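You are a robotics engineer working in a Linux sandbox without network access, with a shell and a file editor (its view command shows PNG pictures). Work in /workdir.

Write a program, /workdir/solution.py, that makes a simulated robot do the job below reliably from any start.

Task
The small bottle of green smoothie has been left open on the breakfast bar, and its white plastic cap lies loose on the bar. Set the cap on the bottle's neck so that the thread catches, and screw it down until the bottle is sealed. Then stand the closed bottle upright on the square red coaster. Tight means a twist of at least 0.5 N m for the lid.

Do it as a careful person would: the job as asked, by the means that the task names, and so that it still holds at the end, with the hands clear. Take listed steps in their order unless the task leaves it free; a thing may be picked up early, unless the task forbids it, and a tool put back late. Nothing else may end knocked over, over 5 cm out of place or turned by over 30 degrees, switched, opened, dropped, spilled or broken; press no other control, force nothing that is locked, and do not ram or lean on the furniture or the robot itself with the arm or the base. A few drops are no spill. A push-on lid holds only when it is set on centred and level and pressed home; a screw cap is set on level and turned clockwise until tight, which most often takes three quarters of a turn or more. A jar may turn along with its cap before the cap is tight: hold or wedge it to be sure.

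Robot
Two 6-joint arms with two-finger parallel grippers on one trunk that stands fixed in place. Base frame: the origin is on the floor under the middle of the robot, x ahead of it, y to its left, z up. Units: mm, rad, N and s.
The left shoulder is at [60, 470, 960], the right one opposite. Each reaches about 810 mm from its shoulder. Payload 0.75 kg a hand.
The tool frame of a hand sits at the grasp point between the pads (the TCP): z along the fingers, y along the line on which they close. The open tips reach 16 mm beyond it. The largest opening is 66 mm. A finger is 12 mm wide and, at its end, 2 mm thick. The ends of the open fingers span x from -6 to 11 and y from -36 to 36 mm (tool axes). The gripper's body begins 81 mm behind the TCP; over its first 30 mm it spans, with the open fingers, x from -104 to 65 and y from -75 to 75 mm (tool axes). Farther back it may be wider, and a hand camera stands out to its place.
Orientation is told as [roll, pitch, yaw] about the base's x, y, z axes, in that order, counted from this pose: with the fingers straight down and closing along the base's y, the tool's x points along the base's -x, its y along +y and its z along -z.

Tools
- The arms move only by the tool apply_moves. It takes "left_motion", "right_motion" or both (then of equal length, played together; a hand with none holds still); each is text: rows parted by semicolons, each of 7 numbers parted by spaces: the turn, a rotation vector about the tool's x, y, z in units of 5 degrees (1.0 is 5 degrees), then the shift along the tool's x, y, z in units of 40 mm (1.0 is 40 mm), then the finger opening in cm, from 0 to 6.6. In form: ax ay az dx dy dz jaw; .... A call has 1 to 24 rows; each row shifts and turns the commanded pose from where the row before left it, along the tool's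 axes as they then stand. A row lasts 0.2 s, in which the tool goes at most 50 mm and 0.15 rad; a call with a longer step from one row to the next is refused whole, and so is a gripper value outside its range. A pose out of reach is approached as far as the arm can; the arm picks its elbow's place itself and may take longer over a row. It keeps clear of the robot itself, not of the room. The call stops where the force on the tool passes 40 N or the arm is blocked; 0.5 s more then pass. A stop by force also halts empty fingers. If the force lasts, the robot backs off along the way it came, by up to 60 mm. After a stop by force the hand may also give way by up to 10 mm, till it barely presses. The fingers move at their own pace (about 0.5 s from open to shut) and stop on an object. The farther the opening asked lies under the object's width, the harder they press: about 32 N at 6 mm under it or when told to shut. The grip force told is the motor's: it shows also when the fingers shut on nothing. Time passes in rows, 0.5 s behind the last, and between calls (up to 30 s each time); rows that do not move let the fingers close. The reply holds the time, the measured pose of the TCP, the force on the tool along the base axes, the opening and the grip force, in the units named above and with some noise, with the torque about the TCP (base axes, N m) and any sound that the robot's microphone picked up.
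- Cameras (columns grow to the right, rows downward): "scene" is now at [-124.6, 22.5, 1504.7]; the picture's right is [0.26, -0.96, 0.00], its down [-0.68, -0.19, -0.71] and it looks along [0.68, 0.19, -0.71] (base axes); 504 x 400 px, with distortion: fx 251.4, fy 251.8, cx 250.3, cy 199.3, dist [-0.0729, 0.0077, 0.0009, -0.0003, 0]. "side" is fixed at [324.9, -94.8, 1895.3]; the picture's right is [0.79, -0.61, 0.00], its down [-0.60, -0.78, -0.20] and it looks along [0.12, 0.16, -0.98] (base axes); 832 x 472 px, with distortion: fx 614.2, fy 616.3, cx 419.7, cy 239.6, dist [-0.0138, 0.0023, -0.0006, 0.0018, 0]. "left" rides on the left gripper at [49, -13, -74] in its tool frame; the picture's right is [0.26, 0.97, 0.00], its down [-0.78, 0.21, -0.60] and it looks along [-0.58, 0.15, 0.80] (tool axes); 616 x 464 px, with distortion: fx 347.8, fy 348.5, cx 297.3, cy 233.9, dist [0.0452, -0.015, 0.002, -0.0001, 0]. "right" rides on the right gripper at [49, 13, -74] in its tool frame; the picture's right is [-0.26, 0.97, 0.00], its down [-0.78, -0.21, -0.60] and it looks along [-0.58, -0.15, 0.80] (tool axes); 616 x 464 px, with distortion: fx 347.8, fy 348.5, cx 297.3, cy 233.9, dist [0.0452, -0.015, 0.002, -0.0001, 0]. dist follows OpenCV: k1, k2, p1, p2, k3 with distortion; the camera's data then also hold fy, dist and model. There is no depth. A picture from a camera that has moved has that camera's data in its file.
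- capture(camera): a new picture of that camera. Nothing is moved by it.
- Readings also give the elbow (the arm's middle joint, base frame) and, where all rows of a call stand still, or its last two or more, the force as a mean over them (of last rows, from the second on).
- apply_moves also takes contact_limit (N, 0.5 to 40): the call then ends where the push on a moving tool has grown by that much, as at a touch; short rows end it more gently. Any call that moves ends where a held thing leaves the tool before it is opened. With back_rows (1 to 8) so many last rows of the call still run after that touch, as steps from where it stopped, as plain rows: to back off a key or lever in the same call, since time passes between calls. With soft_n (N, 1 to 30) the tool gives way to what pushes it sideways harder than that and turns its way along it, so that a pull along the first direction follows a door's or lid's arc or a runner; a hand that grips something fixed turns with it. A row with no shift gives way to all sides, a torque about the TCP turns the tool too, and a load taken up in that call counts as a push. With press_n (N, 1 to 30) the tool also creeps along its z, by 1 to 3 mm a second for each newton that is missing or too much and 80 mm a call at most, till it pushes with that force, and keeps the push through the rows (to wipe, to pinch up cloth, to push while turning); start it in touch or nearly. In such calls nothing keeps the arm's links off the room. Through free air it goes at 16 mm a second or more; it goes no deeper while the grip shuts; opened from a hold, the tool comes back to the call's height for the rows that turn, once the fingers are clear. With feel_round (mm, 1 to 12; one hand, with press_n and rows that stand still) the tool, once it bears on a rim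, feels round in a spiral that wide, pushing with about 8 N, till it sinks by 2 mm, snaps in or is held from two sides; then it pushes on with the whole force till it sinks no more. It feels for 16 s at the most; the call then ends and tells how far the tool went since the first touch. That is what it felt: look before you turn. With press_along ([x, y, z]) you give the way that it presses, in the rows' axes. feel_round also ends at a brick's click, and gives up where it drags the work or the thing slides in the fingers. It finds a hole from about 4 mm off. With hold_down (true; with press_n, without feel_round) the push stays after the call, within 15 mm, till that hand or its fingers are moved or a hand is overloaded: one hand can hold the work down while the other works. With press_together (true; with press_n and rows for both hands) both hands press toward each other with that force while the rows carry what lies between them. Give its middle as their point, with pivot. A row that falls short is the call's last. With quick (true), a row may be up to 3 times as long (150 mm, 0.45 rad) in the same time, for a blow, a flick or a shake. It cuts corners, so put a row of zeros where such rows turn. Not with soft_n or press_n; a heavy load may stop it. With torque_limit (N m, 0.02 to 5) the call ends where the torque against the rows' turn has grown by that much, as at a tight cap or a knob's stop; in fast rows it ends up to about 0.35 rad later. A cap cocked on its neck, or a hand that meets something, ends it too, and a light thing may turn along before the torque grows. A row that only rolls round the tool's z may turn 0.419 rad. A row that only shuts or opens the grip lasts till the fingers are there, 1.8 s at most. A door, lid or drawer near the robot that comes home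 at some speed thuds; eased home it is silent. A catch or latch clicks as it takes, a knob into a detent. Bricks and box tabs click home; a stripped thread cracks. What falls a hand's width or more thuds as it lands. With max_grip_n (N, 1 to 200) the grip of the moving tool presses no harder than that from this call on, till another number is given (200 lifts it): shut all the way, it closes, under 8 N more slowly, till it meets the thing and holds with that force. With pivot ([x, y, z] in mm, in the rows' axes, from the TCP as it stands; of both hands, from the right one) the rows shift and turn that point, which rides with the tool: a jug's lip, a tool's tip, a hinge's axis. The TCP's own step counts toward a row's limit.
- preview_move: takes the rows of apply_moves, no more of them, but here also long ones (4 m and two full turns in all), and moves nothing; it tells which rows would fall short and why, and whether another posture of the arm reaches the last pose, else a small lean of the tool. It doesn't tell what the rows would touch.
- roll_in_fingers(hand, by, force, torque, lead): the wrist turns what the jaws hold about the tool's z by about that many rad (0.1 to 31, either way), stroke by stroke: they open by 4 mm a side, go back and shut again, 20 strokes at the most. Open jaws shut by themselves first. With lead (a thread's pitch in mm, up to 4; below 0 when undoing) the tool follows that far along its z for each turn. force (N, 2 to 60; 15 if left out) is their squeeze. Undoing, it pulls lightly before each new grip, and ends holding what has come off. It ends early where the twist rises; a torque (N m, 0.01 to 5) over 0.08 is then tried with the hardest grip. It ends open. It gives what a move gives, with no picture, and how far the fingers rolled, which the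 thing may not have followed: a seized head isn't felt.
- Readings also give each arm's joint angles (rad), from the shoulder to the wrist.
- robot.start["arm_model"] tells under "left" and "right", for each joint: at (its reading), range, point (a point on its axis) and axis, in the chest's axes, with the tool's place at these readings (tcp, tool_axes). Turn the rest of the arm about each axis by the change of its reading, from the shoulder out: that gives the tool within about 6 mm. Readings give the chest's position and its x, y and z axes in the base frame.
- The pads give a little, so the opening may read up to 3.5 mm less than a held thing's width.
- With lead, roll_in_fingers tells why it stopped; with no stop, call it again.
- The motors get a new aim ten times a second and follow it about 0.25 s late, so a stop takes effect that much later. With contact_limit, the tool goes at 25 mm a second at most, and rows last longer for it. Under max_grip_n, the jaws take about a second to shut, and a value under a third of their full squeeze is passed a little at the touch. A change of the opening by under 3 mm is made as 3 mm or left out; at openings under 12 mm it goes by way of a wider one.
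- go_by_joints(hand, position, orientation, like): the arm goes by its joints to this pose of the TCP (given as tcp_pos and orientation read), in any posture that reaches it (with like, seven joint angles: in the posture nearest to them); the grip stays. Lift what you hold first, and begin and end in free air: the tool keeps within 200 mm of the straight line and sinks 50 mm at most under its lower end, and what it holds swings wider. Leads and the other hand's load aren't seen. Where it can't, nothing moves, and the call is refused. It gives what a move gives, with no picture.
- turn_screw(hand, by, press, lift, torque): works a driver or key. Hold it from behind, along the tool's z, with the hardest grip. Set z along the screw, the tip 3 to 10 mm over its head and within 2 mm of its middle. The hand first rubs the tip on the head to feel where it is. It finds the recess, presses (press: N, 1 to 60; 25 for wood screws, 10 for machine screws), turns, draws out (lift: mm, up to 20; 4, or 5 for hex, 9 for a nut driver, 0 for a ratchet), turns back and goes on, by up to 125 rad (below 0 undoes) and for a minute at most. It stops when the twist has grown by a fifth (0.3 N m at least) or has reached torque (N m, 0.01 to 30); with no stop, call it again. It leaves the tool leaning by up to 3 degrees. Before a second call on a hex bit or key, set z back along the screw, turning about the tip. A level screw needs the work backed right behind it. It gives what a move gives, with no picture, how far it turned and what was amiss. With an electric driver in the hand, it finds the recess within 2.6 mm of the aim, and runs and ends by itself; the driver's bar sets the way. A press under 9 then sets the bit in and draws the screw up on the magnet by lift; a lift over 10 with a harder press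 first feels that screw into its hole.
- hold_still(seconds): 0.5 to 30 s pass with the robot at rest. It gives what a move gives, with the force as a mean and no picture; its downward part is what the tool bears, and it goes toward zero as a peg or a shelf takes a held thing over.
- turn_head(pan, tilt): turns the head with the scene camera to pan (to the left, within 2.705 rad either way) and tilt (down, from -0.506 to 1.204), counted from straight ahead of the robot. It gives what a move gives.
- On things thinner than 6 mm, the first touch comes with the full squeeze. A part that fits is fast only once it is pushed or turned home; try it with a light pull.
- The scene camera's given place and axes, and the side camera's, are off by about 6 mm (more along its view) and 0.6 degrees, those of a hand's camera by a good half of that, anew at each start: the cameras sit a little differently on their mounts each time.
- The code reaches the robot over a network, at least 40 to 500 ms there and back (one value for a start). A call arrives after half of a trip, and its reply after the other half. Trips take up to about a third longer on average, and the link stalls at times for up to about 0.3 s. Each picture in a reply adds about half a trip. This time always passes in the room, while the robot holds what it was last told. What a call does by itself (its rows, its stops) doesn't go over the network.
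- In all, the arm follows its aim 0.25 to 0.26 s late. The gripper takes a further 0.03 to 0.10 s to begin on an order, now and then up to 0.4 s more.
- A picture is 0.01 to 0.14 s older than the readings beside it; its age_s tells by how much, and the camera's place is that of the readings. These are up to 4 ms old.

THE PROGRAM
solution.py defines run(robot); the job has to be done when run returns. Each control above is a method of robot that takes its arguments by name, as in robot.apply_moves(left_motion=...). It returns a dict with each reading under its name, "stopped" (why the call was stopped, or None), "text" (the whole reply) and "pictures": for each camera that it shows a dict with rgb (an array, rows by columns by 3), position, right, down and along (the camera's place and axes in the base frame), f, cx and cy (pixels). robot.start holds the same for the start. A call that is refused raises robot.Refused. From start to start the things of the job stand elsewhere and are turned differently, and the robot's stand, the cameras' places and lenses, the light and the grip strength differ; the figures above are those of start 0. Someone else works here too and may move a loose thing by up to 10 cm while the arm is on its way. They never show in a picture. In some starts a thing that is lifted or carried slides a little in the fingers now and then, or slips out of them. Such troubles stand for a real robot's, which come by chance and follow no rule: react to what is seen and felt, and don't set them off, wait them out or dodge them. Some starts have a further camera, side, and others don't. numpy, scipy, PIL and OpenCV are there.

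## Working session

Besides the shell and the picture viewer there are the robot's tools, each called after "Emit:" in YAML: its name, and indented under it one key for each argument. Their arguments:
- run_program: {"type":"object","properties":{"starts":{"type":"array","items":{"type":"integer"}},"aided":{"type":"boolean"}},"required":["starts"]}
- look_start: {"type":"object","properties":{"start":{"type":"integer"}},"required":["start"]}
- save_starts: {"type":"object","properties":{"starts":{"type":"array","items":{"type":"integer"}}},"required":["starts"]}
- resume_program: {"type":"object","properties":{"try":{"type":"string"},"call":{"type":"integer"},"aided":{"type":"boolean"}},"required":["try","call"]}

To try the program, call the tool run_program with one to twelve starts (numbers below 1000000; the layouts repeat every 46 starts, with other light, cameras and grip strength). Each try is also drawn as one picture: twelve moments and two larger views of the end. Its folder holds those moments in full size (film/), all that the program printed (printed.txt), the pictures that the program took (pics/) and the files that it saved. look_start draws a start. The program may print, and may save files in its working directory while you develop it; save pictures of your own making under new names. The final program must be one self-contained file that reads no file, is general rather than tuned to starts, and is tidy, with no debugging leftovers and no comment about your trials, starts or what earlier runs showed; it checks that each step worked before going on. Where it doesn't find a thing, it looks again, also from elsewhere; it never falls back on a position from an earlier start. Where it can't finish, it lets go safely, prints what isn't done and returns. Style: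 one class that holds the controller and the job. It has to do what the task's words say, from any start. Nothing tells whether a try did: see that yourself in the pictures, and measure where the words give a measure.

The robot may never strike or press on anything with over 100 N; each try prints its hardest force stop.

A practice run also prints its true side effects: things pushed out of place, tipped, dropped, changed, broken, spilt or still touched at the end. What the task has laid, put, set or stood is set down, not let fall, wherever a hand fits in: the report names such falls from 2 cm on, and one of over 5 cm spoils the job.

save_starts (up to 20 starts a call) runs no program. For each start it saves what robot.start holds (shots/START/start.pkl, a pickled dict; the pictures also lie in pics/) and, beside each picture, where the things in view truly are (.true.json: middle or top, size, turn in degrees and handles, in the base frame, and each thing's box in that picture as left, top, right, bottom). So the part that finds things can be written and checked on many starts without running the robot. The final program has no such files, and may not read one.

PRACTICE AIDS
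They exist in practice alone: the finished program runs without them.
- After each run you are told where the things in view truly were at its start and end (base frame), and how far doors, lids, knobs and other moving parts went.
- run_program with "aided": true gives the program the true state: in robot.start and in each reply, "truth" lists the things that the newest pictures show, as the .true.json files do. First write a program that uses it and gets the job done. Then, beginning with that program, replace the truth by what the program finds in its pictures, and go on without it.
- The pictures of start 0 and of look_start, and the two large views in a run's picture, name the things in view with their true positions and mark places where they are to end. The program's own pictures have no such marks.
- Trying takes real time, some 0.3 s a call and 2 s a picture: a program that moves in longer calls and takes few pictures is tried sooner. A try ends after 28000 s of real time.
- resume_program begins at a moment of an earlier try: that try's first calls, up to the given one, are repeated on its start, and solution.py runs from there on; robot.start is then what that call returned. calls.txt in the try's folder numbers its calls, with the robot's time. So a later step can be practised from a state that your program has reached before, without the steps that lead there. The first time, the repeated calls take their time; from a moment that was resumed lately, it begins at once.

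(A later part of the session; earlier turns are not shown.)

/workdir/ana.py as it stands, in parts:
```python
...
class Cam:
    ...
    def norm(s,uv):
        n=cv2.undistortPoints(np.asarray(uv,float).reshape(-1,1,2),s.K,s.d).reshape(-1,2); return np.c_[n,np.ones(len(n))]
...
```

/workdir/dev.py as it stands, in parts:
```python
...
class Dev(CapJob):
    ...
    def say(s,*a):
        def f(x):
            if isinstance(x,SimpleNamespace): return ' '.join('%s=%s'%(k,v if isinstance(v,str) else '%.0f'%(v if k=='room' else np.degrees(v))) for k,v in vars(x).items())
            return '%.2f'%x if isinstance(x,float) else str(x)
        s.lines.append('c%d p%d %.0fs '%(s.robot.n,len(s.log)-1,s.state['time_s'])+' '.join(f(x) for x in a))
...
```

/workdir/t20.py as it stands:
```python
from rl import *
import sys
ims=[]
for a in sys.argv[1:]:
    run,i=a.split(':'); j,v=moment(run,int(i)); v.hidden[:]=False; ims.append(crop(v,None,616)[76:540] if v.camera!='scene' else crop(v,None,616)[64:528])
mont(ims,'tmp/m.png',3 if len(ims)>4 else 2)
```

Emit:
run_program:
  starts: [1,3,8,9,10,11,12,13,14,15,16,23]
  aided: true

```text
start 1: the program ran to its end; ended at 720 s after 419 calls; force stops 0; side effects: none; picture: runs/022_start1/film.png
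truly, at the start (base frame, mm): smoothie bottle middle [533.0, 102.0, 989.0], turned 106.0 degrees; coaster middle [564.0, 6.0, 918.0], turned 88.0 degrees; spray bottle trigger middle [402.0, -332.0, 1140.0], turned to -0.0 degrees (shut 0.0, open 20.0); spray bottle middle [370.0, -350.0, 1050.0], turned -150.0 degrees; lid middle [430.0, 160.0, 922.0], turned -180.0 degrees; dish brush middle [430.0, -600.0, 935.0], turned -100.0 degrees; disposer button middle [510.0, -290.0, 928.0], slid to -0.0 (shut 0.0, open 5.0); print button middle [455.0, -127.0, 951.0], slid to -0.0 (shut 0.0, open 2.0); date labeler middle [490.0, -153.0, 940.0], turned -180.0 degrees; filter faucet lever middle [645.0, -290.0, 955.0], turned to -0.0 degrees (shut 0.0, open 50.0)
truly, at the end (base frame, mm): smoothie bottle middle [558.0, 11.0, 995.0], turned 93.0 degrees; coaster middle [564.0, 6.0, 918.0], turned 88.0 degrees; spray bottle trigger middle [402.0, -332.0, 1140.0], turned to -0.0 degrees (shut 0.0, open 20.0); spray bottle middle [370.0, -350.0, 1050.0], turned -150.0 degrees; dish brush middle [430.0, -600.0, 935.0], turned -100.0 degrees; disposer button middle [510.0, -290.0, 928.0], slid to -0.0 (shut 0.0, open 5.0)
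truly, parts that move: spray bottle trigger turns from 0 (shut) to 20 (open) degrees: -0 at the start, -0 to -0 on the way, -0 at the end; disposer button slides from 0 (shut) to 5 (open) mm: -0 at the start, -0 to -0 on the way, -0 at the end; print button slides from 0 (shut) to 2 (open) mm: -0 at the start, -0 to -0 on the way, -0 at the end; filter faucet lever turns from 0 (shut) to 50 (open) degrees: -0 at the start, -0 to -0 on the way, -0 at the end; kitchen scale tare button slides from 0 (shut) to 2 (open) mm: -0 at the start, -0 to -0 on the way, -0 at the end
Setback: the bottle slides in the fingers.
Setback: the cap isn't under the fingers.
Setback: the cap has been moved.
Setback: the bottle slides in the fingers.
The bottle is sealed and stands on the coaster.
t 719

start 3: the program ran to its end; ended at 544 s after 316 calls; force stops 0; side effects: none; picture: runs/022_start3/film.png
truly, at the start (base frame, mm): smoothie bottle middle [555.0, -140.0, 989.0], turned 25.0 degrees; coaster middle [666.0, -84.0, 918.0], turned 147.0 degrees; print button middle [455.0, -327.0, 951.0], slid to -0.0 (shut 0.0, open 2.0); lid middle [430.0, -40.0, 922.0], turned 180.0 degrees; spray bottle trigger middle [402.0, -532.0, 1140.0], turned to -0.0 degrees (shut 0.0, open 20.0); date labeler middle [490.0, -353.0, 940.0], turned 180.0 degrees; spray bottle middle [370.0, -550.0, 1050.0], turned -150.0 degrees; disposer button middle [510.0, -490.0, 928.0], slid to -0.0 (shut 0.0, open 5.0)
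truly, at the end (base frame, mm): smoothie bottle middle [667.0, -84.0, 995.0], turned 45.0 degrees; coaster middle [666.0, -84.0, 918.0], turned 147.0 degrees; spray bottle trigger middle [402.0, -532.0, 1140.0], turned to -0.0 degrees (shut 0.0, open 20.0); spray bottle middle [370.0, -550.0, 1050.0], turned -150.0 degrees; disposer button middle [510.0, -490.0, 928.0], slid to -0.0 (shut 0.0, open 5.0); print button middle [455.0, -327.0, 951.0], slid to -0.0 (shut 0.0, open 2.0); date labeler middle [490.0, -353.0, 940.0], turned 180.0 degrees; dish brush middle [430.0, -800.0, 935.0], turned -100.0 degrees
truly, parts that move: print button slides from 0 (shut) to 2 (open) mm: -0 at the start, -0 to -0 on the way, -0 at the end; spray bottle trigger turns from 0 (shut) to 20 (open) degrees: -0 at the start, -0 to -0 on the way, -0 at the end; disposer button slides from 0 (shut) to 5 (open) mm: -0 at the start, -0 to -0 on the way, -0 at the end; filter faucet lever turns from 0 (shut) to 50 (open) degrees: -0 at the start, -0 to -0 on the way, -0 at the end; kitchen scale tare button slides from 0 (shut) to 2 (open) mm: -0 at the start, -0 to -0 on the way, -0 at the end
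The bottle is sealed and stands on the coaster.
t 544

start 8: the program ran to its end; ended at 429 s after 277 calls; force stops 0; side effects: none; picture: runs/022_start8/film.png
truly, at the start (base frame, mm): smoothie bottle middle [475.0, -224.0, 989.0], turned 43.0 degrees; coaster middle [683.0, -151.0, 918.0], turned 20.0 degrees; print button middle [455.0, -327.0, 951.0], slid to -0.0 (shut 0.0, open 2.0); spray bottle trigger middle [402.0, -532.0, 1140.0], turned to -0.0 degrees (shut 0.0, open 20.0); lid middle [430.0, -40.0, 922.0], turned 180.0 degrees; date labeler middle [490.0, -353.0, 940.0], turned 180.0 degrees; spray bottle middle [370.0, -550.0, 1050.0], turned -150.0 degrees; disposer button middle [510.0, -490.0, 928.0], slid to -0.0 (shut 0.0, open 5.0)
truly, at the end (base frame, mm): smoothie bottle middle [686.0, -150.0, 995.0], turned 45.0 degrees; coaster middle [683.0, -151.0, 918.0], turned 20.0 degrees; spray bottle trigger middle [402.0, -532.0, 1140.0], turned to -0.0 degrees (shut 0.0, open 20.0); spray bottle middle [370.0, -550.0, 1050.0], turned -150.0 degrees; disposer button middle [510.0, -490.0, 928.0], slid to -0.0 (shut 0.0, open 5.0); print button middle [455.0, -327.0, 951.0], slid to -0.0 (shut 0.0, open 2.0); date labeler middle [490.0, -353.0, 940.0], turned 180.0 degrees; dish brush middle [430.0, -800.0, 935.0], turned -100.0 degrees
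truly, parts that move: print button slides from 0 (shut) to 2 (open) mm: -0 at the start, -0 to -0 on the way, -0 at the end; spray bottle trigger turns from 0 (shut) to 20 (open) degrees: -0 at the start, -0 to -0 on the way, -0 at the end; disposer button slides from 0 (shut) to 5 (open) mm: -0 at the start, -0 to -0 on the way, -0 at the end; filter faucet lever turns from 0 (shut) to 50 (open) degrees: -0 at the start, -0 to -0 on the way, -0 at the end; kitchen scale tare button slides from 0 (shut) to 2 (open) mm: -0 at the start, -0 to -0 on the way, -0 at the end
The bottle is sealed and stands on the coaster.
t 429

start 9: the program ran to its end; ended at 544 s after 312 calls; force stops 0; side effects: none; picture: runs/022_start9/film.png
truly, at the start (base frame, mm): smoothie bottle middle [466.0, -125.0, 989.0], turned 138.0 degrees; coaster middle [593.0, 43.0, 918.0], turned -141.0 degrees; spray bottle trigger middle [402.0, -432.0, 1140.0], turned to -0.0 degrees (shut 0.0, open 20.0); dish brush middle [430.0, -700.0, 935.0], turned -100.0 degrees; spray bottle middle [370.0, -450.0, 1050.0], turned -150.0 degrees
truly, at the end (base frame, mm): smoothie bottle middle [598.0, 42.0, 995.0], turned -177.0 degrees; coaster middle [593.0, 43.0, 918.0], turned -141.0 degrees; spray bottle trigger middle [402.0, -432.0, 1140.0], turned to -0.0 degrees (shut 0.0, open 20.0); spray bottle middle [370.0, -450.0, 1050.0], turned -150.0 degrees; dish brush middle [430.0, -700.0, 935.0], turned -100.0 degrees; disposer button middle [510.0, -390.0, 928.0], slid to -0.0 (shut 0.0, open 5.0); date labeler middle [490.0, -253.0, 940.0], turned -180.0 degrees
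truly, parts that move: spray bottle trigger turns from 0 (shut) to 20 (open) degrees: -0 at the start, -0 to -0 on the way, -0 at the end; disposer button slides from 0 (shut) to 5 (open) mm: -0 at the start, -0 to -0 on the way, -0 at the end; print button slides from 0 (shut) to 2 (open) mm: -0 at the start, -0 to -0 on the way, -0 at the end; filter faucet lever turns from 0 (shut) to 50 (open) degrees: -0 at the start, -0 to -0 on the way, -0 at the end; kitchen scale tare button slides from 0 (shut) to 2 (open) mm: -0 at the start, -0 to -0 on the way, -0 at the end
The bottle is sealed and stands on the coaster.
t 543

start 10: the program ran to its end; ended at 570 s after 339 calls; force stops 0; side effects: none; picture: runs/022_start10/film.png
truly, at the start (base frame, mm): smoothie bottle middle [431.0, -86.0, 989.0], turned 131.0 degrees; coaster middle [595.0, 81.0, 918.0], turned 160.0 degrees; lid middle [430.0, 60.0, 922.0], turned 180.0 degrees; print button middle [455.0, -227.0, 951.0], slid to -0.0 (shut 0.0, open 2.0); spray bottle trigger middle [402.0, -432.0, 1140.0], turned to -0.0 degrees (shut 0.0, open 20.0); date labeler middle [490.0, -253.0, 940.0], turned 180.0 degrees; spray bottle middle [370.0, -450.0, 1050.0], turned -150.0 degrees; disposer button middle [510.0, -390.0, 928.0], slid to -0.0 (shut 0.0, open 5.0)
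truly, at the end (base frame, mm): smoothie bottle middle [596.0, 82.0, 995.0], turned 127.0 degrees; coaster middle [595.0, 81.0, 918.0], turned 160.0 degrees; spray bottle trigger middle [402.0, -432.0, 1140.0], turned to -0.0 degrees (shut 0.0, open 20.0); spray bottle middle [370.0, -450.0, 1050.0], turned -150.0 degrees; dish brush middle [430.0, -700.0, 935.0], turned -100.0 degrees; disposer button middle [510.0, -390.0, 928.0], slid to -0.0 (shut 0.0, open 5.0); date labeler middle [490.0, -253.0, 940.0], turned 180.0 degrees; print button middle [455.0, -227.0, 951.0], slid to -0.0 (shut 0.0, open 2.0)
truly, parts that move: print button slides from 0 (shut) to 2 (open) mm: -0 at the start, -0 to -0 on the way, -0 at the end; spray bottle trigger turns from 0 (shut) to 20 (open) degrees: -0 at the start, -0 to -0 on the way, -0 at the end; disposer button slides from 0 (shut) to 5 (open) mm: -0 at the start, -0 to -0 on the way, -0 at the end; filter faucet lever turns from 0 (shut) to 50 (open) degrees: -0 at the start, -0 to -0 on the way, -0 at the end; kitchen scale tare button slides from 0 (shut) to 2 (open) mm: -0 at the start, -0 to -0 on the way, -0 at the end
The bottle is sealed and stands on the coaster.
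t 570

start 11: the program ran to its end; ended at 441 s after 281 calls; force stops 0; side effects: none; picture: runs/022_start11/film.png
truly, at the start (base frame, mm): smoothie bottle middle [397.0, 20.0, 989.0], turned -93.0 degrees; coaster middle [549.0, 58.0, 918.0], turned -84.0 degrees; spray bottle trigger middle [402.0, -282.0, 1140.0], turned to -0.0 degrees (shut 0.0, open 20.0); spray bottle middle [370.0, -300.0, 1050.0], turned -150.0 degrees; lid middle [430.0, 210.0, 922.0], turned -180.0 degrees; dish brush middle [430.0, -550.0, 935.0], turned -100.0 degrees; print button middle [455.0, -77.0, 951.0], slid to -0.0 (shut 0.0, open 2.0); disposer button middle [510.0, -240.0, 928.0], slid to -0.0 (shut 0.0, open 5.0); date labeler middle [490.0, -103.0, 940.0], turned -180.0 degrees
truly, at the end (base frame, mm): smoothie bottle middle [553.0, 58.0, 995.0], turned -96.0 degrees; coaster middle [549.0, 58.0, 918.0], turned -84.0 degrees; dish brush middle [430.0, -550.0, 935.0], turned -100.0 degrees; spray bottle trigger middle [402.0, -282.0, 1140.0], turned to -0.0 degrees (shut 0.0, open 20.0); spray bottle middle [370.0, -300.0, 1050.0], turned -150.0 degrees
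truly, parts that move: spray bottle trigger turns from 0 (shut) to 20 (open) degrees: -0 at the start, -0 to -0 on the way, -0 at the end; print button slides from 0 (shut) to 2 (open) mm: -0 at the start, -0 to -0 on the way, -0 at the end; disposer button slides from 0 (shut) to 5 (open) mm: -0 at the start, -0 to -0 on the way, -0 at the end; kitchen scale tare button slides from 0 (shut) to 2 (open) mm: -0 at the start, -0 to -0 on the way, -0 at the end; filter faucet lever turns from 0 (shut) to 50 (open) degrees: -0 at the start, -0 to -0 on the way, -0 at the end
The bottle is sealed and stands on the coaster.
t 440

start 12: the program ran to its end; ended at 560 s after 359 calls; force stops 0; side effects: none; picture: runs/022_start12/film.png
truly, at the start (base frame, mm): smoothie bottle middle [543.0, 77.0, 989.0], turned 67.0 degrees; coaster middle [667.0, -37.0, 918.0], turned 97.0 degrees; spray bottle trigger middle [452.0, -332.0, 1140.0], turned to -0.0 degrees (shut 0.0, open 20.0); lid middle [480.0, 160.0, 922.0], turned 180.0 degrees; print button middle [505.0, -127.0, 951.0], slid to -0.0 (shut 0.0, open 2.0); spray bottle middle [420.0, -350.0, 1050.0], turned -150.0 degrees; date labeler middle [540.0, -153.0, 940.0], turned 180.0 degrees; disposer button middle [560.0, -290.0, 928.0], slid to -0.0 (shut 0.0, open 5.0)
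truly, at the end (base frame, mm): smoothie bottle middle [672.0, -37.0, 995.0], turned 53.0 degrees; coaster middle [667.0, -38.0, 918.0], turned 97.0 degrees; spray bottle trigger middle [452.0, -332.0, 1140.0], turned to -0.0 degrees (shut 0.0, open 20.0); spray bottle middle [420.0, -350.0, 1050.0], turned -150.0 degrees; dish brush middle [480.0, -600.0, 935.0], turned -100.0 degrees
truly, parts that move: spray bottle trigger turns from 0 (shut) to 20 (open) degrees: -0 at the start, -0 to -0 on the way, -0 at the end; print button slides from 0 (shut) to 2 (open) mm: -0 at the start, -0 to -0 on the way, -0 at the end; disposer button slides from 0 (shut) to 5 (open) mm: -0 at the start, -0 to -0 on the way, -0 at the end; filter faucet lever turns from 0 (shut) to 50 (open) degrees: -0 at the start, -0 to -0 on the way, -0 at the end; kitchen scale tare button slides from 0 (shut) to 2 (open) mm: -0 at the start, -0 to -0 on the way, -0 at the end
Setback: the bottle slides in the fingers.
The bottle is sealed and stands on the coaster.
t 560

start 13: the program ran to its end; ended at 514 s after 283 calls; force stops 0; side effects: none; picture: runs/022_start13/film.png
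truly, at the start (base frame, mm): smoothie bottle middle [454.0, 82.0, 989.0], turned -67.0 degrees; coaster middle [621.0, 63.0, 918.0], turned 84.0 degrees; spray bottle trigger middle [402.0, -282.0, 1140.0], turned to -0.0 degrees (shut 0.0, open 20.0); spray bottle middle [370.0, -300.0, 1050.0], turned -150.0 degrees; dish brush middle [430.0, -550.0, 935.0], turned -100.0 degrees; lid middle [430.0, 210.0, 922.0], turned -180.0 degrees; disposer button middle [510.0, -240.0, 928.0], slid to -0.0 (shut 0.0, open 5.0); print button middle [455.0, -77.0, 951.0], slid to -0.0 (shut 0.0, open 2.0)
truly, at the end (base frame, mm): smoothie bottle middle [621.0, 64.0, 995.0], turned -75.0 degrees; coaster middle [621.0, 63.0, 918.0], turned 84.0 degrees; spray bottle trigger middle [402.0, -282.0, 1140.0], turned to -0.0 degrees (shut 0.0, open 20.0); dish brush middle [430.0, -550.0, 935.0], turned -100.0 degrees; spray bottle middle [370.0, -300.0, 1050.0], turned -150.0 degrees
truly, parts that move: spray bottle trigger turns from 0 (shut) to 20 (open) degrees: -0 at the start, -0 to -0 on the way, -0 at the end; disposer button slides from 0 (shut) to 5 (open) mm: -0 at the start, -0 to -0 on the way, -0 at the end; print button slides from 0 (shut) to 2 (open) mm: -0 at the start, -0 to -0 on the way, -0 at the end; kitchen scale tare button slides from 0 (shut) to 2 (open) mm: -0 at the start, -0 to -0 on the way, -0 at the end; filter faucet lever turns from 0 (shut) to 50 (open) degrees: -0 at the start, -0 to -0 on the way, -0 at the end
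The bottle is sealed and stands on the coaster.
t 513

start 14: the program ran to its end; ended at 463 s after 292 calls; force stops 0; side effects: none; picture: runs/022_start14/film.png
truly, at the start (base frame, mm): smoothie bottle middle [496.0, -23.0, 989.0], turned 128.0 degrees; coaster middle [531.0, 125.0, 918.0], turned 0.0 degrees; spray bottle trigger middle [402.0, -332.0, 1140.0], turned to -0.0 degrees (shut 0.0, open 20.0); spray bottle middle [370.0, -350.0, 1050.0], turned -150.0 degrees; lid middle [430.0, 160.0, 922.0], turned -180.0 degrees; dish brush middle [430.0, -600.0, 935.0], turned -100.0 degrees; disposer button middle [510.0, -290.0, 928.0], slid to -0.0 (shut 0.0, open 5.0); date labeler middle [490.0, -153.0, 940.0], turned -180.0 degrees; print button middle [455.0, -127.0, 951.0], slid to -0.0 (shut 0.0, open 2.0); filter faucet lever middle [645.0, -290.0, 955.0], turned to -0.0 degrees (shut 0.0, open 50.0)
truly, at the end (base frame, mm): smoothie bottle middle [529.0, 127.0, 995.0], turned 129.0 degrees; coaster middle [531.0, 125.0, 918.0], turned 0.0 degrees; spray bottle trigger middle [402.0, -332.0, 1140.0], turned to -0.0 degrees (shut 0.0, open 20.0); spray bottle middle [370.0, -350.0, 1050.0], turned -150.0 degrees; dish brush middle [430.0, -600.0, 935.0], turned -100.0 degrees
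truly, parts that move: spray bottle trigger turns from 0 (shut) to 20 (open) degrees: -0 at the start, -0 to -0 on the way, -0 at the end; disposer button slides from 0 (shut) to 5 (open) mm: -0 at the start, -0 to -0 on the way, -0 at the end; print button slides from 0 (shut) to 2 (open) mm: -0 at the start, -0 to -0 on the way, -0 at the end; filter faucet lever turns from 0 (shut) to 50 (open) degrees: -0 at the start, -0 to -0 on the way, -0 at the end; kitchen scale tare button slides from 0 (shut) to 2 (open) mm: -0 at the start, -0 to -0 on the way, -0 at the end
The bottle is sealed and stands on the coaster.
t 463

start 15: the program ran to its end; ended at 557 s after 359 calls; force stops 0; side effects: none; picture: runs/022_start15/film.png
truly, at the start (base frame, mm): smoothie bottle middle [445.0, -35.0, 989.0], turned -86.0 degrees; coaster middle [618.0, 50.0, 918.0], turned -133.0 degrees; spray bottle trigger middle [402.0, -332.0, 1140.0], turned to -0.0 degrees (shut 0.0, open 20.0); print button middle [455.0, -127.0, 951.0], slid to -0.0 (shut 0.0, open 2.0); lid middle [430.0, 160.0, 922.0], turned 180.0 degrees; spray bottle middle [370.0, -350.0, 1050.0], turned -150.0 degrees; date labeler middle [490.0, -153.0, 940.0], turned 180.0 degrees; disposer button middle [510.0, -290.0, 928.0], slid to -0.0 (shut 0.0, open 5.0)
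truly, at the end (base frame, mm): smoothie bottle middle [621.0, 48.0, 995.0], turned -89.0 degrees; coaster middle [618.0, 50.0, 918.0], turned -133.0 degrees; spray bottle trigger middle [402.0, -332.0, 1140.0], turned to -0.0 degrees (shut 0.0, open 20.0); spray bottle middle [370.0, -350.0, 1050.0], turned -150.0 degrees; dish brush middle [430.0, -600.0, 935.0], turned -100.0 degrees; disposer button middle [510.0, -290.0, 928.0], slid to -0.0 (shut 0.0, open 5.0)
truly, parts that move: spray bottle trigger turns from 0 (shut) to 20 (open) degrees: -0 at the start, -0 to -0 on the way, -0 at the end; print button slides from 0 (shut) to 2 (open) mm: -0 at the start, -0 to -0 on the way, -0 at the end; disposer button slides from 0 (shut) to 5 (open) mm: -0 at the start, -0 to -0 on the way, -0 at the end; kitchen scale tare button slides from 0 (shut) to 2 (open) mm: -0 at the start, -0 to -0 on the way, -0 at the end; filter faucet lever turns from 0 (shut) to 50 (open) degrees: -0 at the start, -0 to -0 on the way, -0 at the end
Setback: the cap isn't under the fingers.
Setback: the cap isn't under the fingers.
The bottle is sealed and stands on the coaster.
t 557

start 16: the program ran to its end; ended at 524 s after 334 calls; force stops 0; side effects: none; picture: runs/022_start16/film.png
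truly, at the start (base frame, mm): smoothie bottle middle [425.0, -64.0, 989.0], turned 69.0 degrees; coaster middle [615.0, 100.0, 918.0], turned 27.0 degrees; lid middle [430.0, 60.0, 922.0], turned 180.0 degrees; print button middle [455.0, -227.0, 951.0], slid to -0.0 (shut 0.0, open 2.0); date labeler middle [490.0, -253.0, 940.0], turned 180.0 degrees; spray bottle middle [370.0, -450.0, 1050.0], turned -150.0 degrees; disposer button middle [510.0, -390.0, 928.0], slid to -0.0 (shut 0.0, open 5.0)
truly, at the end (base frame, mm): smoothie bottle middle [617.0, 101.0, 995.0], turned 72.0 degrees; coaster middle [615.0, 100.0, 918.0], turned 27.0 degrees; spray bottle trigger middle [402.0, -432.0, 1140.0], turned to -0.0 degrees (shut 0.0, open 20.0); spray bottle middle [370.0, -450.0, 1050.0], turned -150.0 degrees; dish brush middle [430.0, -700.0, 935.0], turned -100.0 degrees; disposer button middle [510.0, -390.0, 928.0], slid to -0.0 (shut 0.0, open 5.0); date labeler middle [490.0, -253.0, 940.0], turned 180.0 degrees; print button middle [455.0, -227.0, 951.0], slid to -0.0 (shut 0.0, open 2.0)
truly, parts that move: print button slides from 0 (shut) to 2 (open) mm: -0 at the start, -0 to -0 on the way, -0 at the end; disposer button slides from 0 (shut) to 5 (open) mm: -0 at the start, -0 to -0 on the way, -0 at the end; spray bottle trigger turns from 0 (shut) to 20 (open) degrees: -0 at the start, -0 to -0 on the way, -0 at the end; filter faucet lever turns from 0 (shut) to 50 (open) degrees: -0 at the start, -0 to -0 on the way, -0 at the end; kitchen scale tare button slides from 0 (shut) to 2 (open) mm: -0 at the start, -0 to -0 on the way, -0 at the end
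Setback: the bottle slides in the fingers.
The bottle is sealed and stands on the coaster.
t 524

start 23: the program ran to its end; ended at 507 s after 292 calls; force stops 0; side effects: none; picture: runs/022_start23/film.png
truly, at the start (base frame, mm): smoothie bottle middle [422.0, -10.0, 989.0], turned 106.0 degrees; coaster middle [582.0, -5.0, 918.0], turned -129.0 degrees; lid middle [430.0, 60.0, 922.0], turned 180.0 degrees; print button middle [455.0, -227.0, 951.0], slid to -0.0 (shut 0.0, open 2.0); date labeler middle [490.0, -253.0, 940.0], turned 180.0 degrees; spray bottle trigger middle [402.0, -432.0, 1140.0], turned to -0.0 degrees (shut 0.0, open 20.0); spray bottle middle [370.0, -450.0, 1050.0], turned -150.0 degrees; disposer button middle [510.0, -390.0, 928.0], slid to -0.0 (shut 0.0, open 5.0)
truly, at the end (base frame, mm): smoothie bottle middle [585.0, -3.0, 995.0], turned 104.0 degrees; coaster middle [582.0, -5.0, 918.0], turned -129.0 degrees; spray bottle trigger middle [402.0, -432.0, 1140.0], turned to -0.0 degrees (shut 0.0, open 20.0); spray bottle middle [370.0, -450.0, 1050.0], turned -150.0 degrees; dish brush middle [430.0, -700.0, 935.0], turned -100.0 degrees; disposer button middle [510.0, -390.0, 928.0], slid to -0.0 (shut 0.0, open 5.0); date labeler middle [490.0, -253.0, 940.0], turned 180.0 degrees; print button middle [455.0, -227.0, 951.0], slid to -0.0 (shut 0.0, open 2.0)
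truly, parts that move: print button slides from 0 (shut) to 2 (open) mm: -0 at the start, -0 to -0 on the way, -0 at the end; spray bottle trigger turns from 0 (shut) to 20 (open) degrees: -0 at the start, -0 to -0 on the way, -0 at the end; disposer button slides from 0 (shut) to 5 (open) mm: -0 at the start, -0 to -0 on the way, -0 at the end; filter faucet lever turns from 0 (shut) to 50 (open) degrees: -0 at the start, -0 to -0 on the way, -0 at the end; kitchen scale tare button slides from 0 (shut) to 2 (open) mm: -0 at the start, -0 to -0 on the way, -0 at the end
The bottle is sealed and stands on the coaster.
t 506
```

```bash
cd /workdir && cat > sm.py <<'EOF'
import sys,glob,pickle,re,numpy as np
for d in sorted(glob.glob('runs/%s_*'%sys.argv[1]),key=lambda s:int(s.split('start')[1])):
    L=open(d+'/say.txt').read().splitlines(); C=pickle.load(open(d+'/calls.pkl','rb'))
    tw=[l.split() for l in L if ' twist ' in l]; 
    ang=[int(t[4]) for t in tw]; tot=sum(a for a,b in zip(ang,ang[1:]+[0]) if b<=a)
    att=sum(1 for l in L if ' neck ' in l)
    z=None; tilt=0; fmax=0
    for c in C:
        T={x['name']:x for x in c[3].get('truth') or []}
        if 'lid' in T and 'smoothie bottle' in T: z=np.array(T['lid']['centre'])-T['smoothie bottle']['centre']
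        if 'smoothie bottle' in T: tilt=max(tilt,T['smoothie bottle'].get('tilt',0))
        for h in ('left','right'): fmax=max(fmax,np.linalg.norm(c[3].get(h+'_contact_force',0)))
    snd=[(c[0],m) for c in C for m in re.findall(r'(?i)(thud\w*|crack\w*|click\w*)',c[3].get('text',''))]
    over=[float(l.split()[-1]) for l in L if 'over cap' in l]
    print(d[5:],'aims',att,'turn',tot,'tq',[t[5] for t in tw[-3:]],'lid',z,'tilt',tilt,'F %.0f'%fmax,'over',over,'carries',sum(' carry ' in l for l in L),snd[:4])
    for l in L:
        if 'SETBACK' in l: print('     ',l)
EOF
python3 sm.py 022
```

```text
022_start1 aims 2 turn 281 tq ['0.54', '0.67', '0.77'] lid [ 0.  0. 70.] tilt 3 F 25 over [0.31, 0.71, 0.68, 0.64, 0.65] carries 4 []
      c52 p18 113s SETBACK the bottle slides in the fingers
      c149 p45 248s SETBACK the cap isn't under the fingers
      c160 p49 280s SETBACK the cap has been moved
      c359 p88 630s SETBACK the bottle slides in the fingers
022_start3 aims 2 turn 267 tq ['0.70', '0.74', '0.81'] lid [ 0.  0. 70.] tilt 2 F 27 over [0.94, 0.68, 0.66, 0.7] carries 2 []
022_start8 aims 2 turn 271 tq ['0.64', '0.54', '0.81'] lid [ 0.  0. 70.] tilt 1 F 30 over [0.91, 0.68, 0.63, 0.66] carries 2 []
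022_start9 aims 2 turn 278 tq ['0.57', '0.73', '0.89'] lid [ 0.  0. 70.] tilt 1 F 27 over [0.97, 0.68, 0.63, 0.59] carries 2 []
022_start10 aims 2 turn 457 tq ['0.59', '0.70', '0.78'] lid [ 0.  0. 70.] tilt 1 F 24 over [0.96, 0.65, 0.6, 0.53, 0.65, 0.67] carries 2 []
022_start11 aims 2 turn 281 tq ['0.63', '0.71', '0.76'] lid [ 0.  0. 70.] tilt 1 F 26 over [0.85, 0.68, 0.58, 0.57] carries 2 []
022_start12 aims 2 turn 359 tq ['0.59', '0.69', '0.82'] lid [ 0.  0. 70.] tilt 2 F 32 over [0.81, 0.61, 0.69, 0.66, 0.67] carries 3 []
      c267 p50 440s SETBACK the bottle slides in the fingers
022_start13 aims 2 turn 271 tq ['0.72', '0.58', '0.83'] lid [ 0.  0. 70.] tilt 1 F 24 over [0.91, 0.67, 0.56, 0.55] carries 2 []
022_start14 aims 2 turn 264 tq ['0.52', '0.65', '0.76'] lid [ 0.  0. 70.] tilt 1 F 24 over [0.83, 0.72, 0.7, 0.63] carries 2 []
022_start15 aims 2 turn 267 tq ['0.65', '0.70', '0.76'] lid [ 0.  0. 70.] tilt 2 F 27 over [0.9, 0.66, 0.39, 0.72, 0.35, 0.72] carries 2 []
      c176 p40 286s SETBACK the cap isn't under the fingers
      c227 p46 377s SETBACK the cap isn't under the fingers
022_start16 aims 2 turn 276 tq ['0.53', '0.64', '0.81'] lid [ 0.  0. 70.] tilt 4 F 25 over [0.77, 0.63, 0.61, 0.62] carries 3 []
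      c46 p16 110s SETBACK the bottle slides in the fingers
022_start23 aims 2 turn 267 tq ['0.68', '0.71', '0.82'] lid [ 0.  0. 70.] tilt 2 F 25 over [0.9, 0.65, 0.7, 0.68] carries 2 []
```

View /workdir/runs/022_start1/film.png

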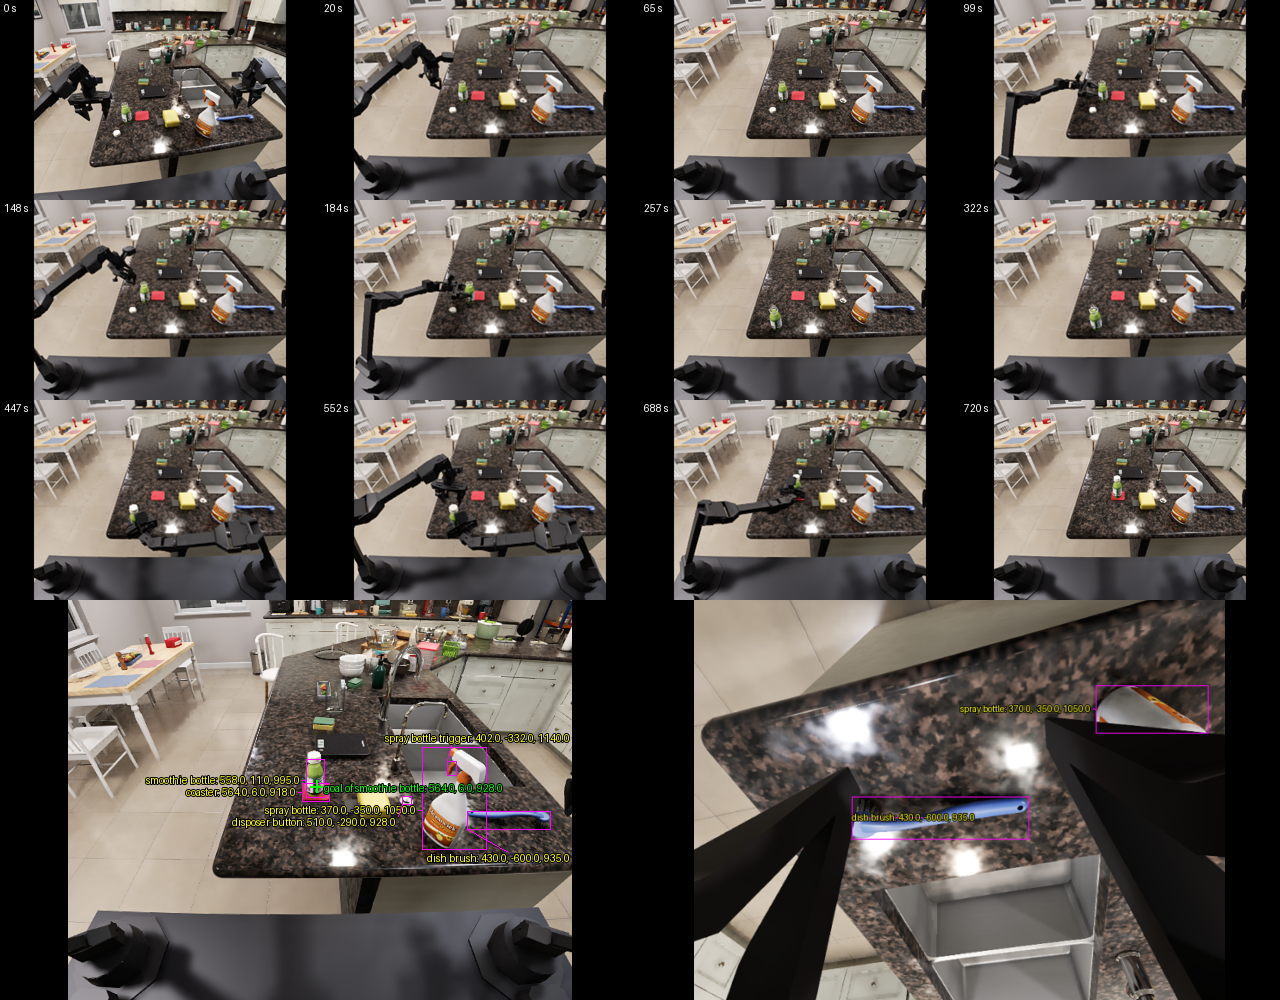

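```bash
cd /workdir && grep -E "^c1(4[0-9]|5[0-9]|6[0-9]) " runs/022_start1/say.txt | cut -c1-150; echo; grep -E "^c(16[0-9]|17[0-9]|21[0-9]|22[0-9]) " runs/022_start15/say.txt | grep -v twist | cut -c1-150; python3 t20.py 022_start1:44 022_start1:45 022_start1:46 022_start1:49 022_start15:40 022_start15:46
```

```text
c142 p42 236s settle left True 1 [0.06 0.21 0.08] [-0.3  0.3  0.1] [11.6, -4.8, -7.8]
c142 p42 236s cap room=23 hand=left lean=20 take=-105 put=-53
c143 p42 239s travel left lack 0 [ 272.  174. 1129.] err [ 3. -1. -0.]
c144 p43 239s note left bottle [309.21 117.89]  err [-2.79 -3.11]
c145 p43 243s travel left lack 0 [ 329.  232. 1122.] err [1. 2. 4.]
c146 p44 243s note left cap [425.69 155.91]  err [-4.31 -4.09]
c147 p44 247s travel left lack 0 [426. 158. 976.] err [-2. -1. -2.]
c148 p44 248s settle left True 1 [ 0.62 -0.8  -1.49] [ 0.  -0.2 -0.1] [7.7, -6.4, -1.6]
c149 p45 248s over cap [ 2.38 15.94 16.48] 0.31
c149 p45 248s SETBACK the cap isn't under the fingers
c150 p45 251s grip left 6.60 65.50 0.10 [426.92 157.55 975.9 ]
c151 p45 252s settle left True 1 [ 0.39  0.24 -0.13] [-0.   0.   0.1] [4.1, -4.0, -4.6]
c152 p45 256s travel left lack 0 [ 220.  540. 1160.] err [-5.  1. -1.]
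c153 p46 256s note scene bottle [307.69 111.1 ]  err [-4.31 -9.9 ]
c153 p46 256s note scene coaster [556.28   0.76]  err [-7.72 -5.24]
c153 p46 256s note scene cap NOT SEEN  
c153 p46 256s note scene bottle [307.69 111.1 ]  err [-4.31 -9.9 ]
c153 p46 256s map shift [ 4.66 -8.11  0.  ] bar 915.0
c154 p46 264s travel left lack 0 [ 386.  126. 1127.] err [ -6. -11.  -0.]
c155 p47 264s note left cap [466.4  110.76]  err [ 36.4  -49.24]
c155 p47 264s note left bottle NOT SEEN  
c156 p47 270s travel left lack 0 [ 220.  540. 1160.] err [-0.  2. -5.]
c156 p47 270s map shift [ 4.66 -8.11  0.  ] bar 915.1
c156 p47 270s cap room=27 hand=left lean=15 take=-38 put=-53
c157 p47 276s travel left lack 0 [ 287.  142. 1118.] err [-8. -5. -1.]
c158 p48 276s note left bottle [309.22 118.4 ]  err [-2.78 -2.6 ]
c159 p48 280s travel left lack 0 [ 382.  190. 1130.] err [-4. -1.  0.]
c160 p49 280s note left cap [426.45 155.85]  err [-3.55 -4.15]
c160 p49 280s SETBACK the cap has been moved
c161 p49 285s travel left lack 0 [ 220.  540. 1160.] err [-2.  0.  2.]
c162 p50 285s note scene bottle [307.34 111.01]  err [-4.66 -9.99]
c162 p50 285s note scene coaster [556.61   1.21]  err [-7.39 -4.79]
c162 p50 285s note scene cap NOT SEEN  
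c162 p50 285s note scene bottle [307.34 111.01]  err [-4.66 -9.99]
c162 p50 285s map shift [ 4.66 -8.11  0.  ] bar 915.2
c163 p50 294s travel left lack 0 [ 385.  131. 1129.] err [-5. -4. -1.]
c164 p51 294s note left cap NOT SEEN  
c164 p51 294s note left bottle NOT SEEN  
c165 p51 300s travel left lack 0 [ 220.  540. 1160.] err [ 2.  2. -3.]
c166 p51 305s travel right lack 0 [ 373.  -70. 1121.] err [-0. -1.  2.]
c167 p52 305s note right cap NOT SEEN  
c167 p52 305s note right bottle NOT SEEN  
c168 p52 312s travel right lack 0 [ 220. -540. 1160.] err [ 0.  2. -2.]
c169 p52 316s travel left lack 0 [ 428.  171. 1124.] err [-3. -4.  1.]

c160 p39 258s grip left 0.00 39.50 32.90 [ 313.41  118.86 1079.03]
c172 p39 275s grip left 6.60 66.10 0.00 [ 314.09  120.95 1079.52]
c175 p39 286s settle left True 3 [-0.55  0.01  1.  ] [-0.2 -0.1  0.1] [-12.0, 16.6, -11.4]
c176 p40 286s over cap [ 2.9  -2.56  3.39] 0.39
c176 p40 286s SETBACK the cap isn't under the fingers
c177 p40 288s grip left 6.60 66.10 0.10 [ 313.11  118.98 1081.1 ]
c178 p40 290s settle left True 1 [-0.06  0.32  0.21] [-0.1 -0.   0.2] [-0.7, -0.2, 4.0]
c179 p40 291s grip right 6.60 65.80 0.10 [314.16 120.22 985.35]
c210 p45 347s settle left True 1 [-0.25 -0.84 -0.17] [0.3 0.2 0. ] [14.5, -19.9, 10.2]
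c211 p45 348s grip left 0.00 39.20 32.60 [ 316.44  119.81 1078.71]
c223 p45 365s grip left 6.60 66.10 0.20 [ 316.62  122.3  1078.47]
c226 p45 377s settle left True 3 [-0.55 -0.04  1.49] [-0.1 -0.1 -0.1] [-9.5, 15.4, -9.9]
c227 p46 377s over cap [ 2.52 -3.44  6.24] 0.35
c227 p46 377s SETBACK the cap isn't under the fingers
c228 p46 379s grip left 6.60 66.10 0.00 [ 316.44  120.01 1080.63]
c229 p46 381s settle left True 1 [ 0.65 -0.14 -1.72] [ 0.2  0.1 -0.1] [-8.5, 10.4, -5.6]
```

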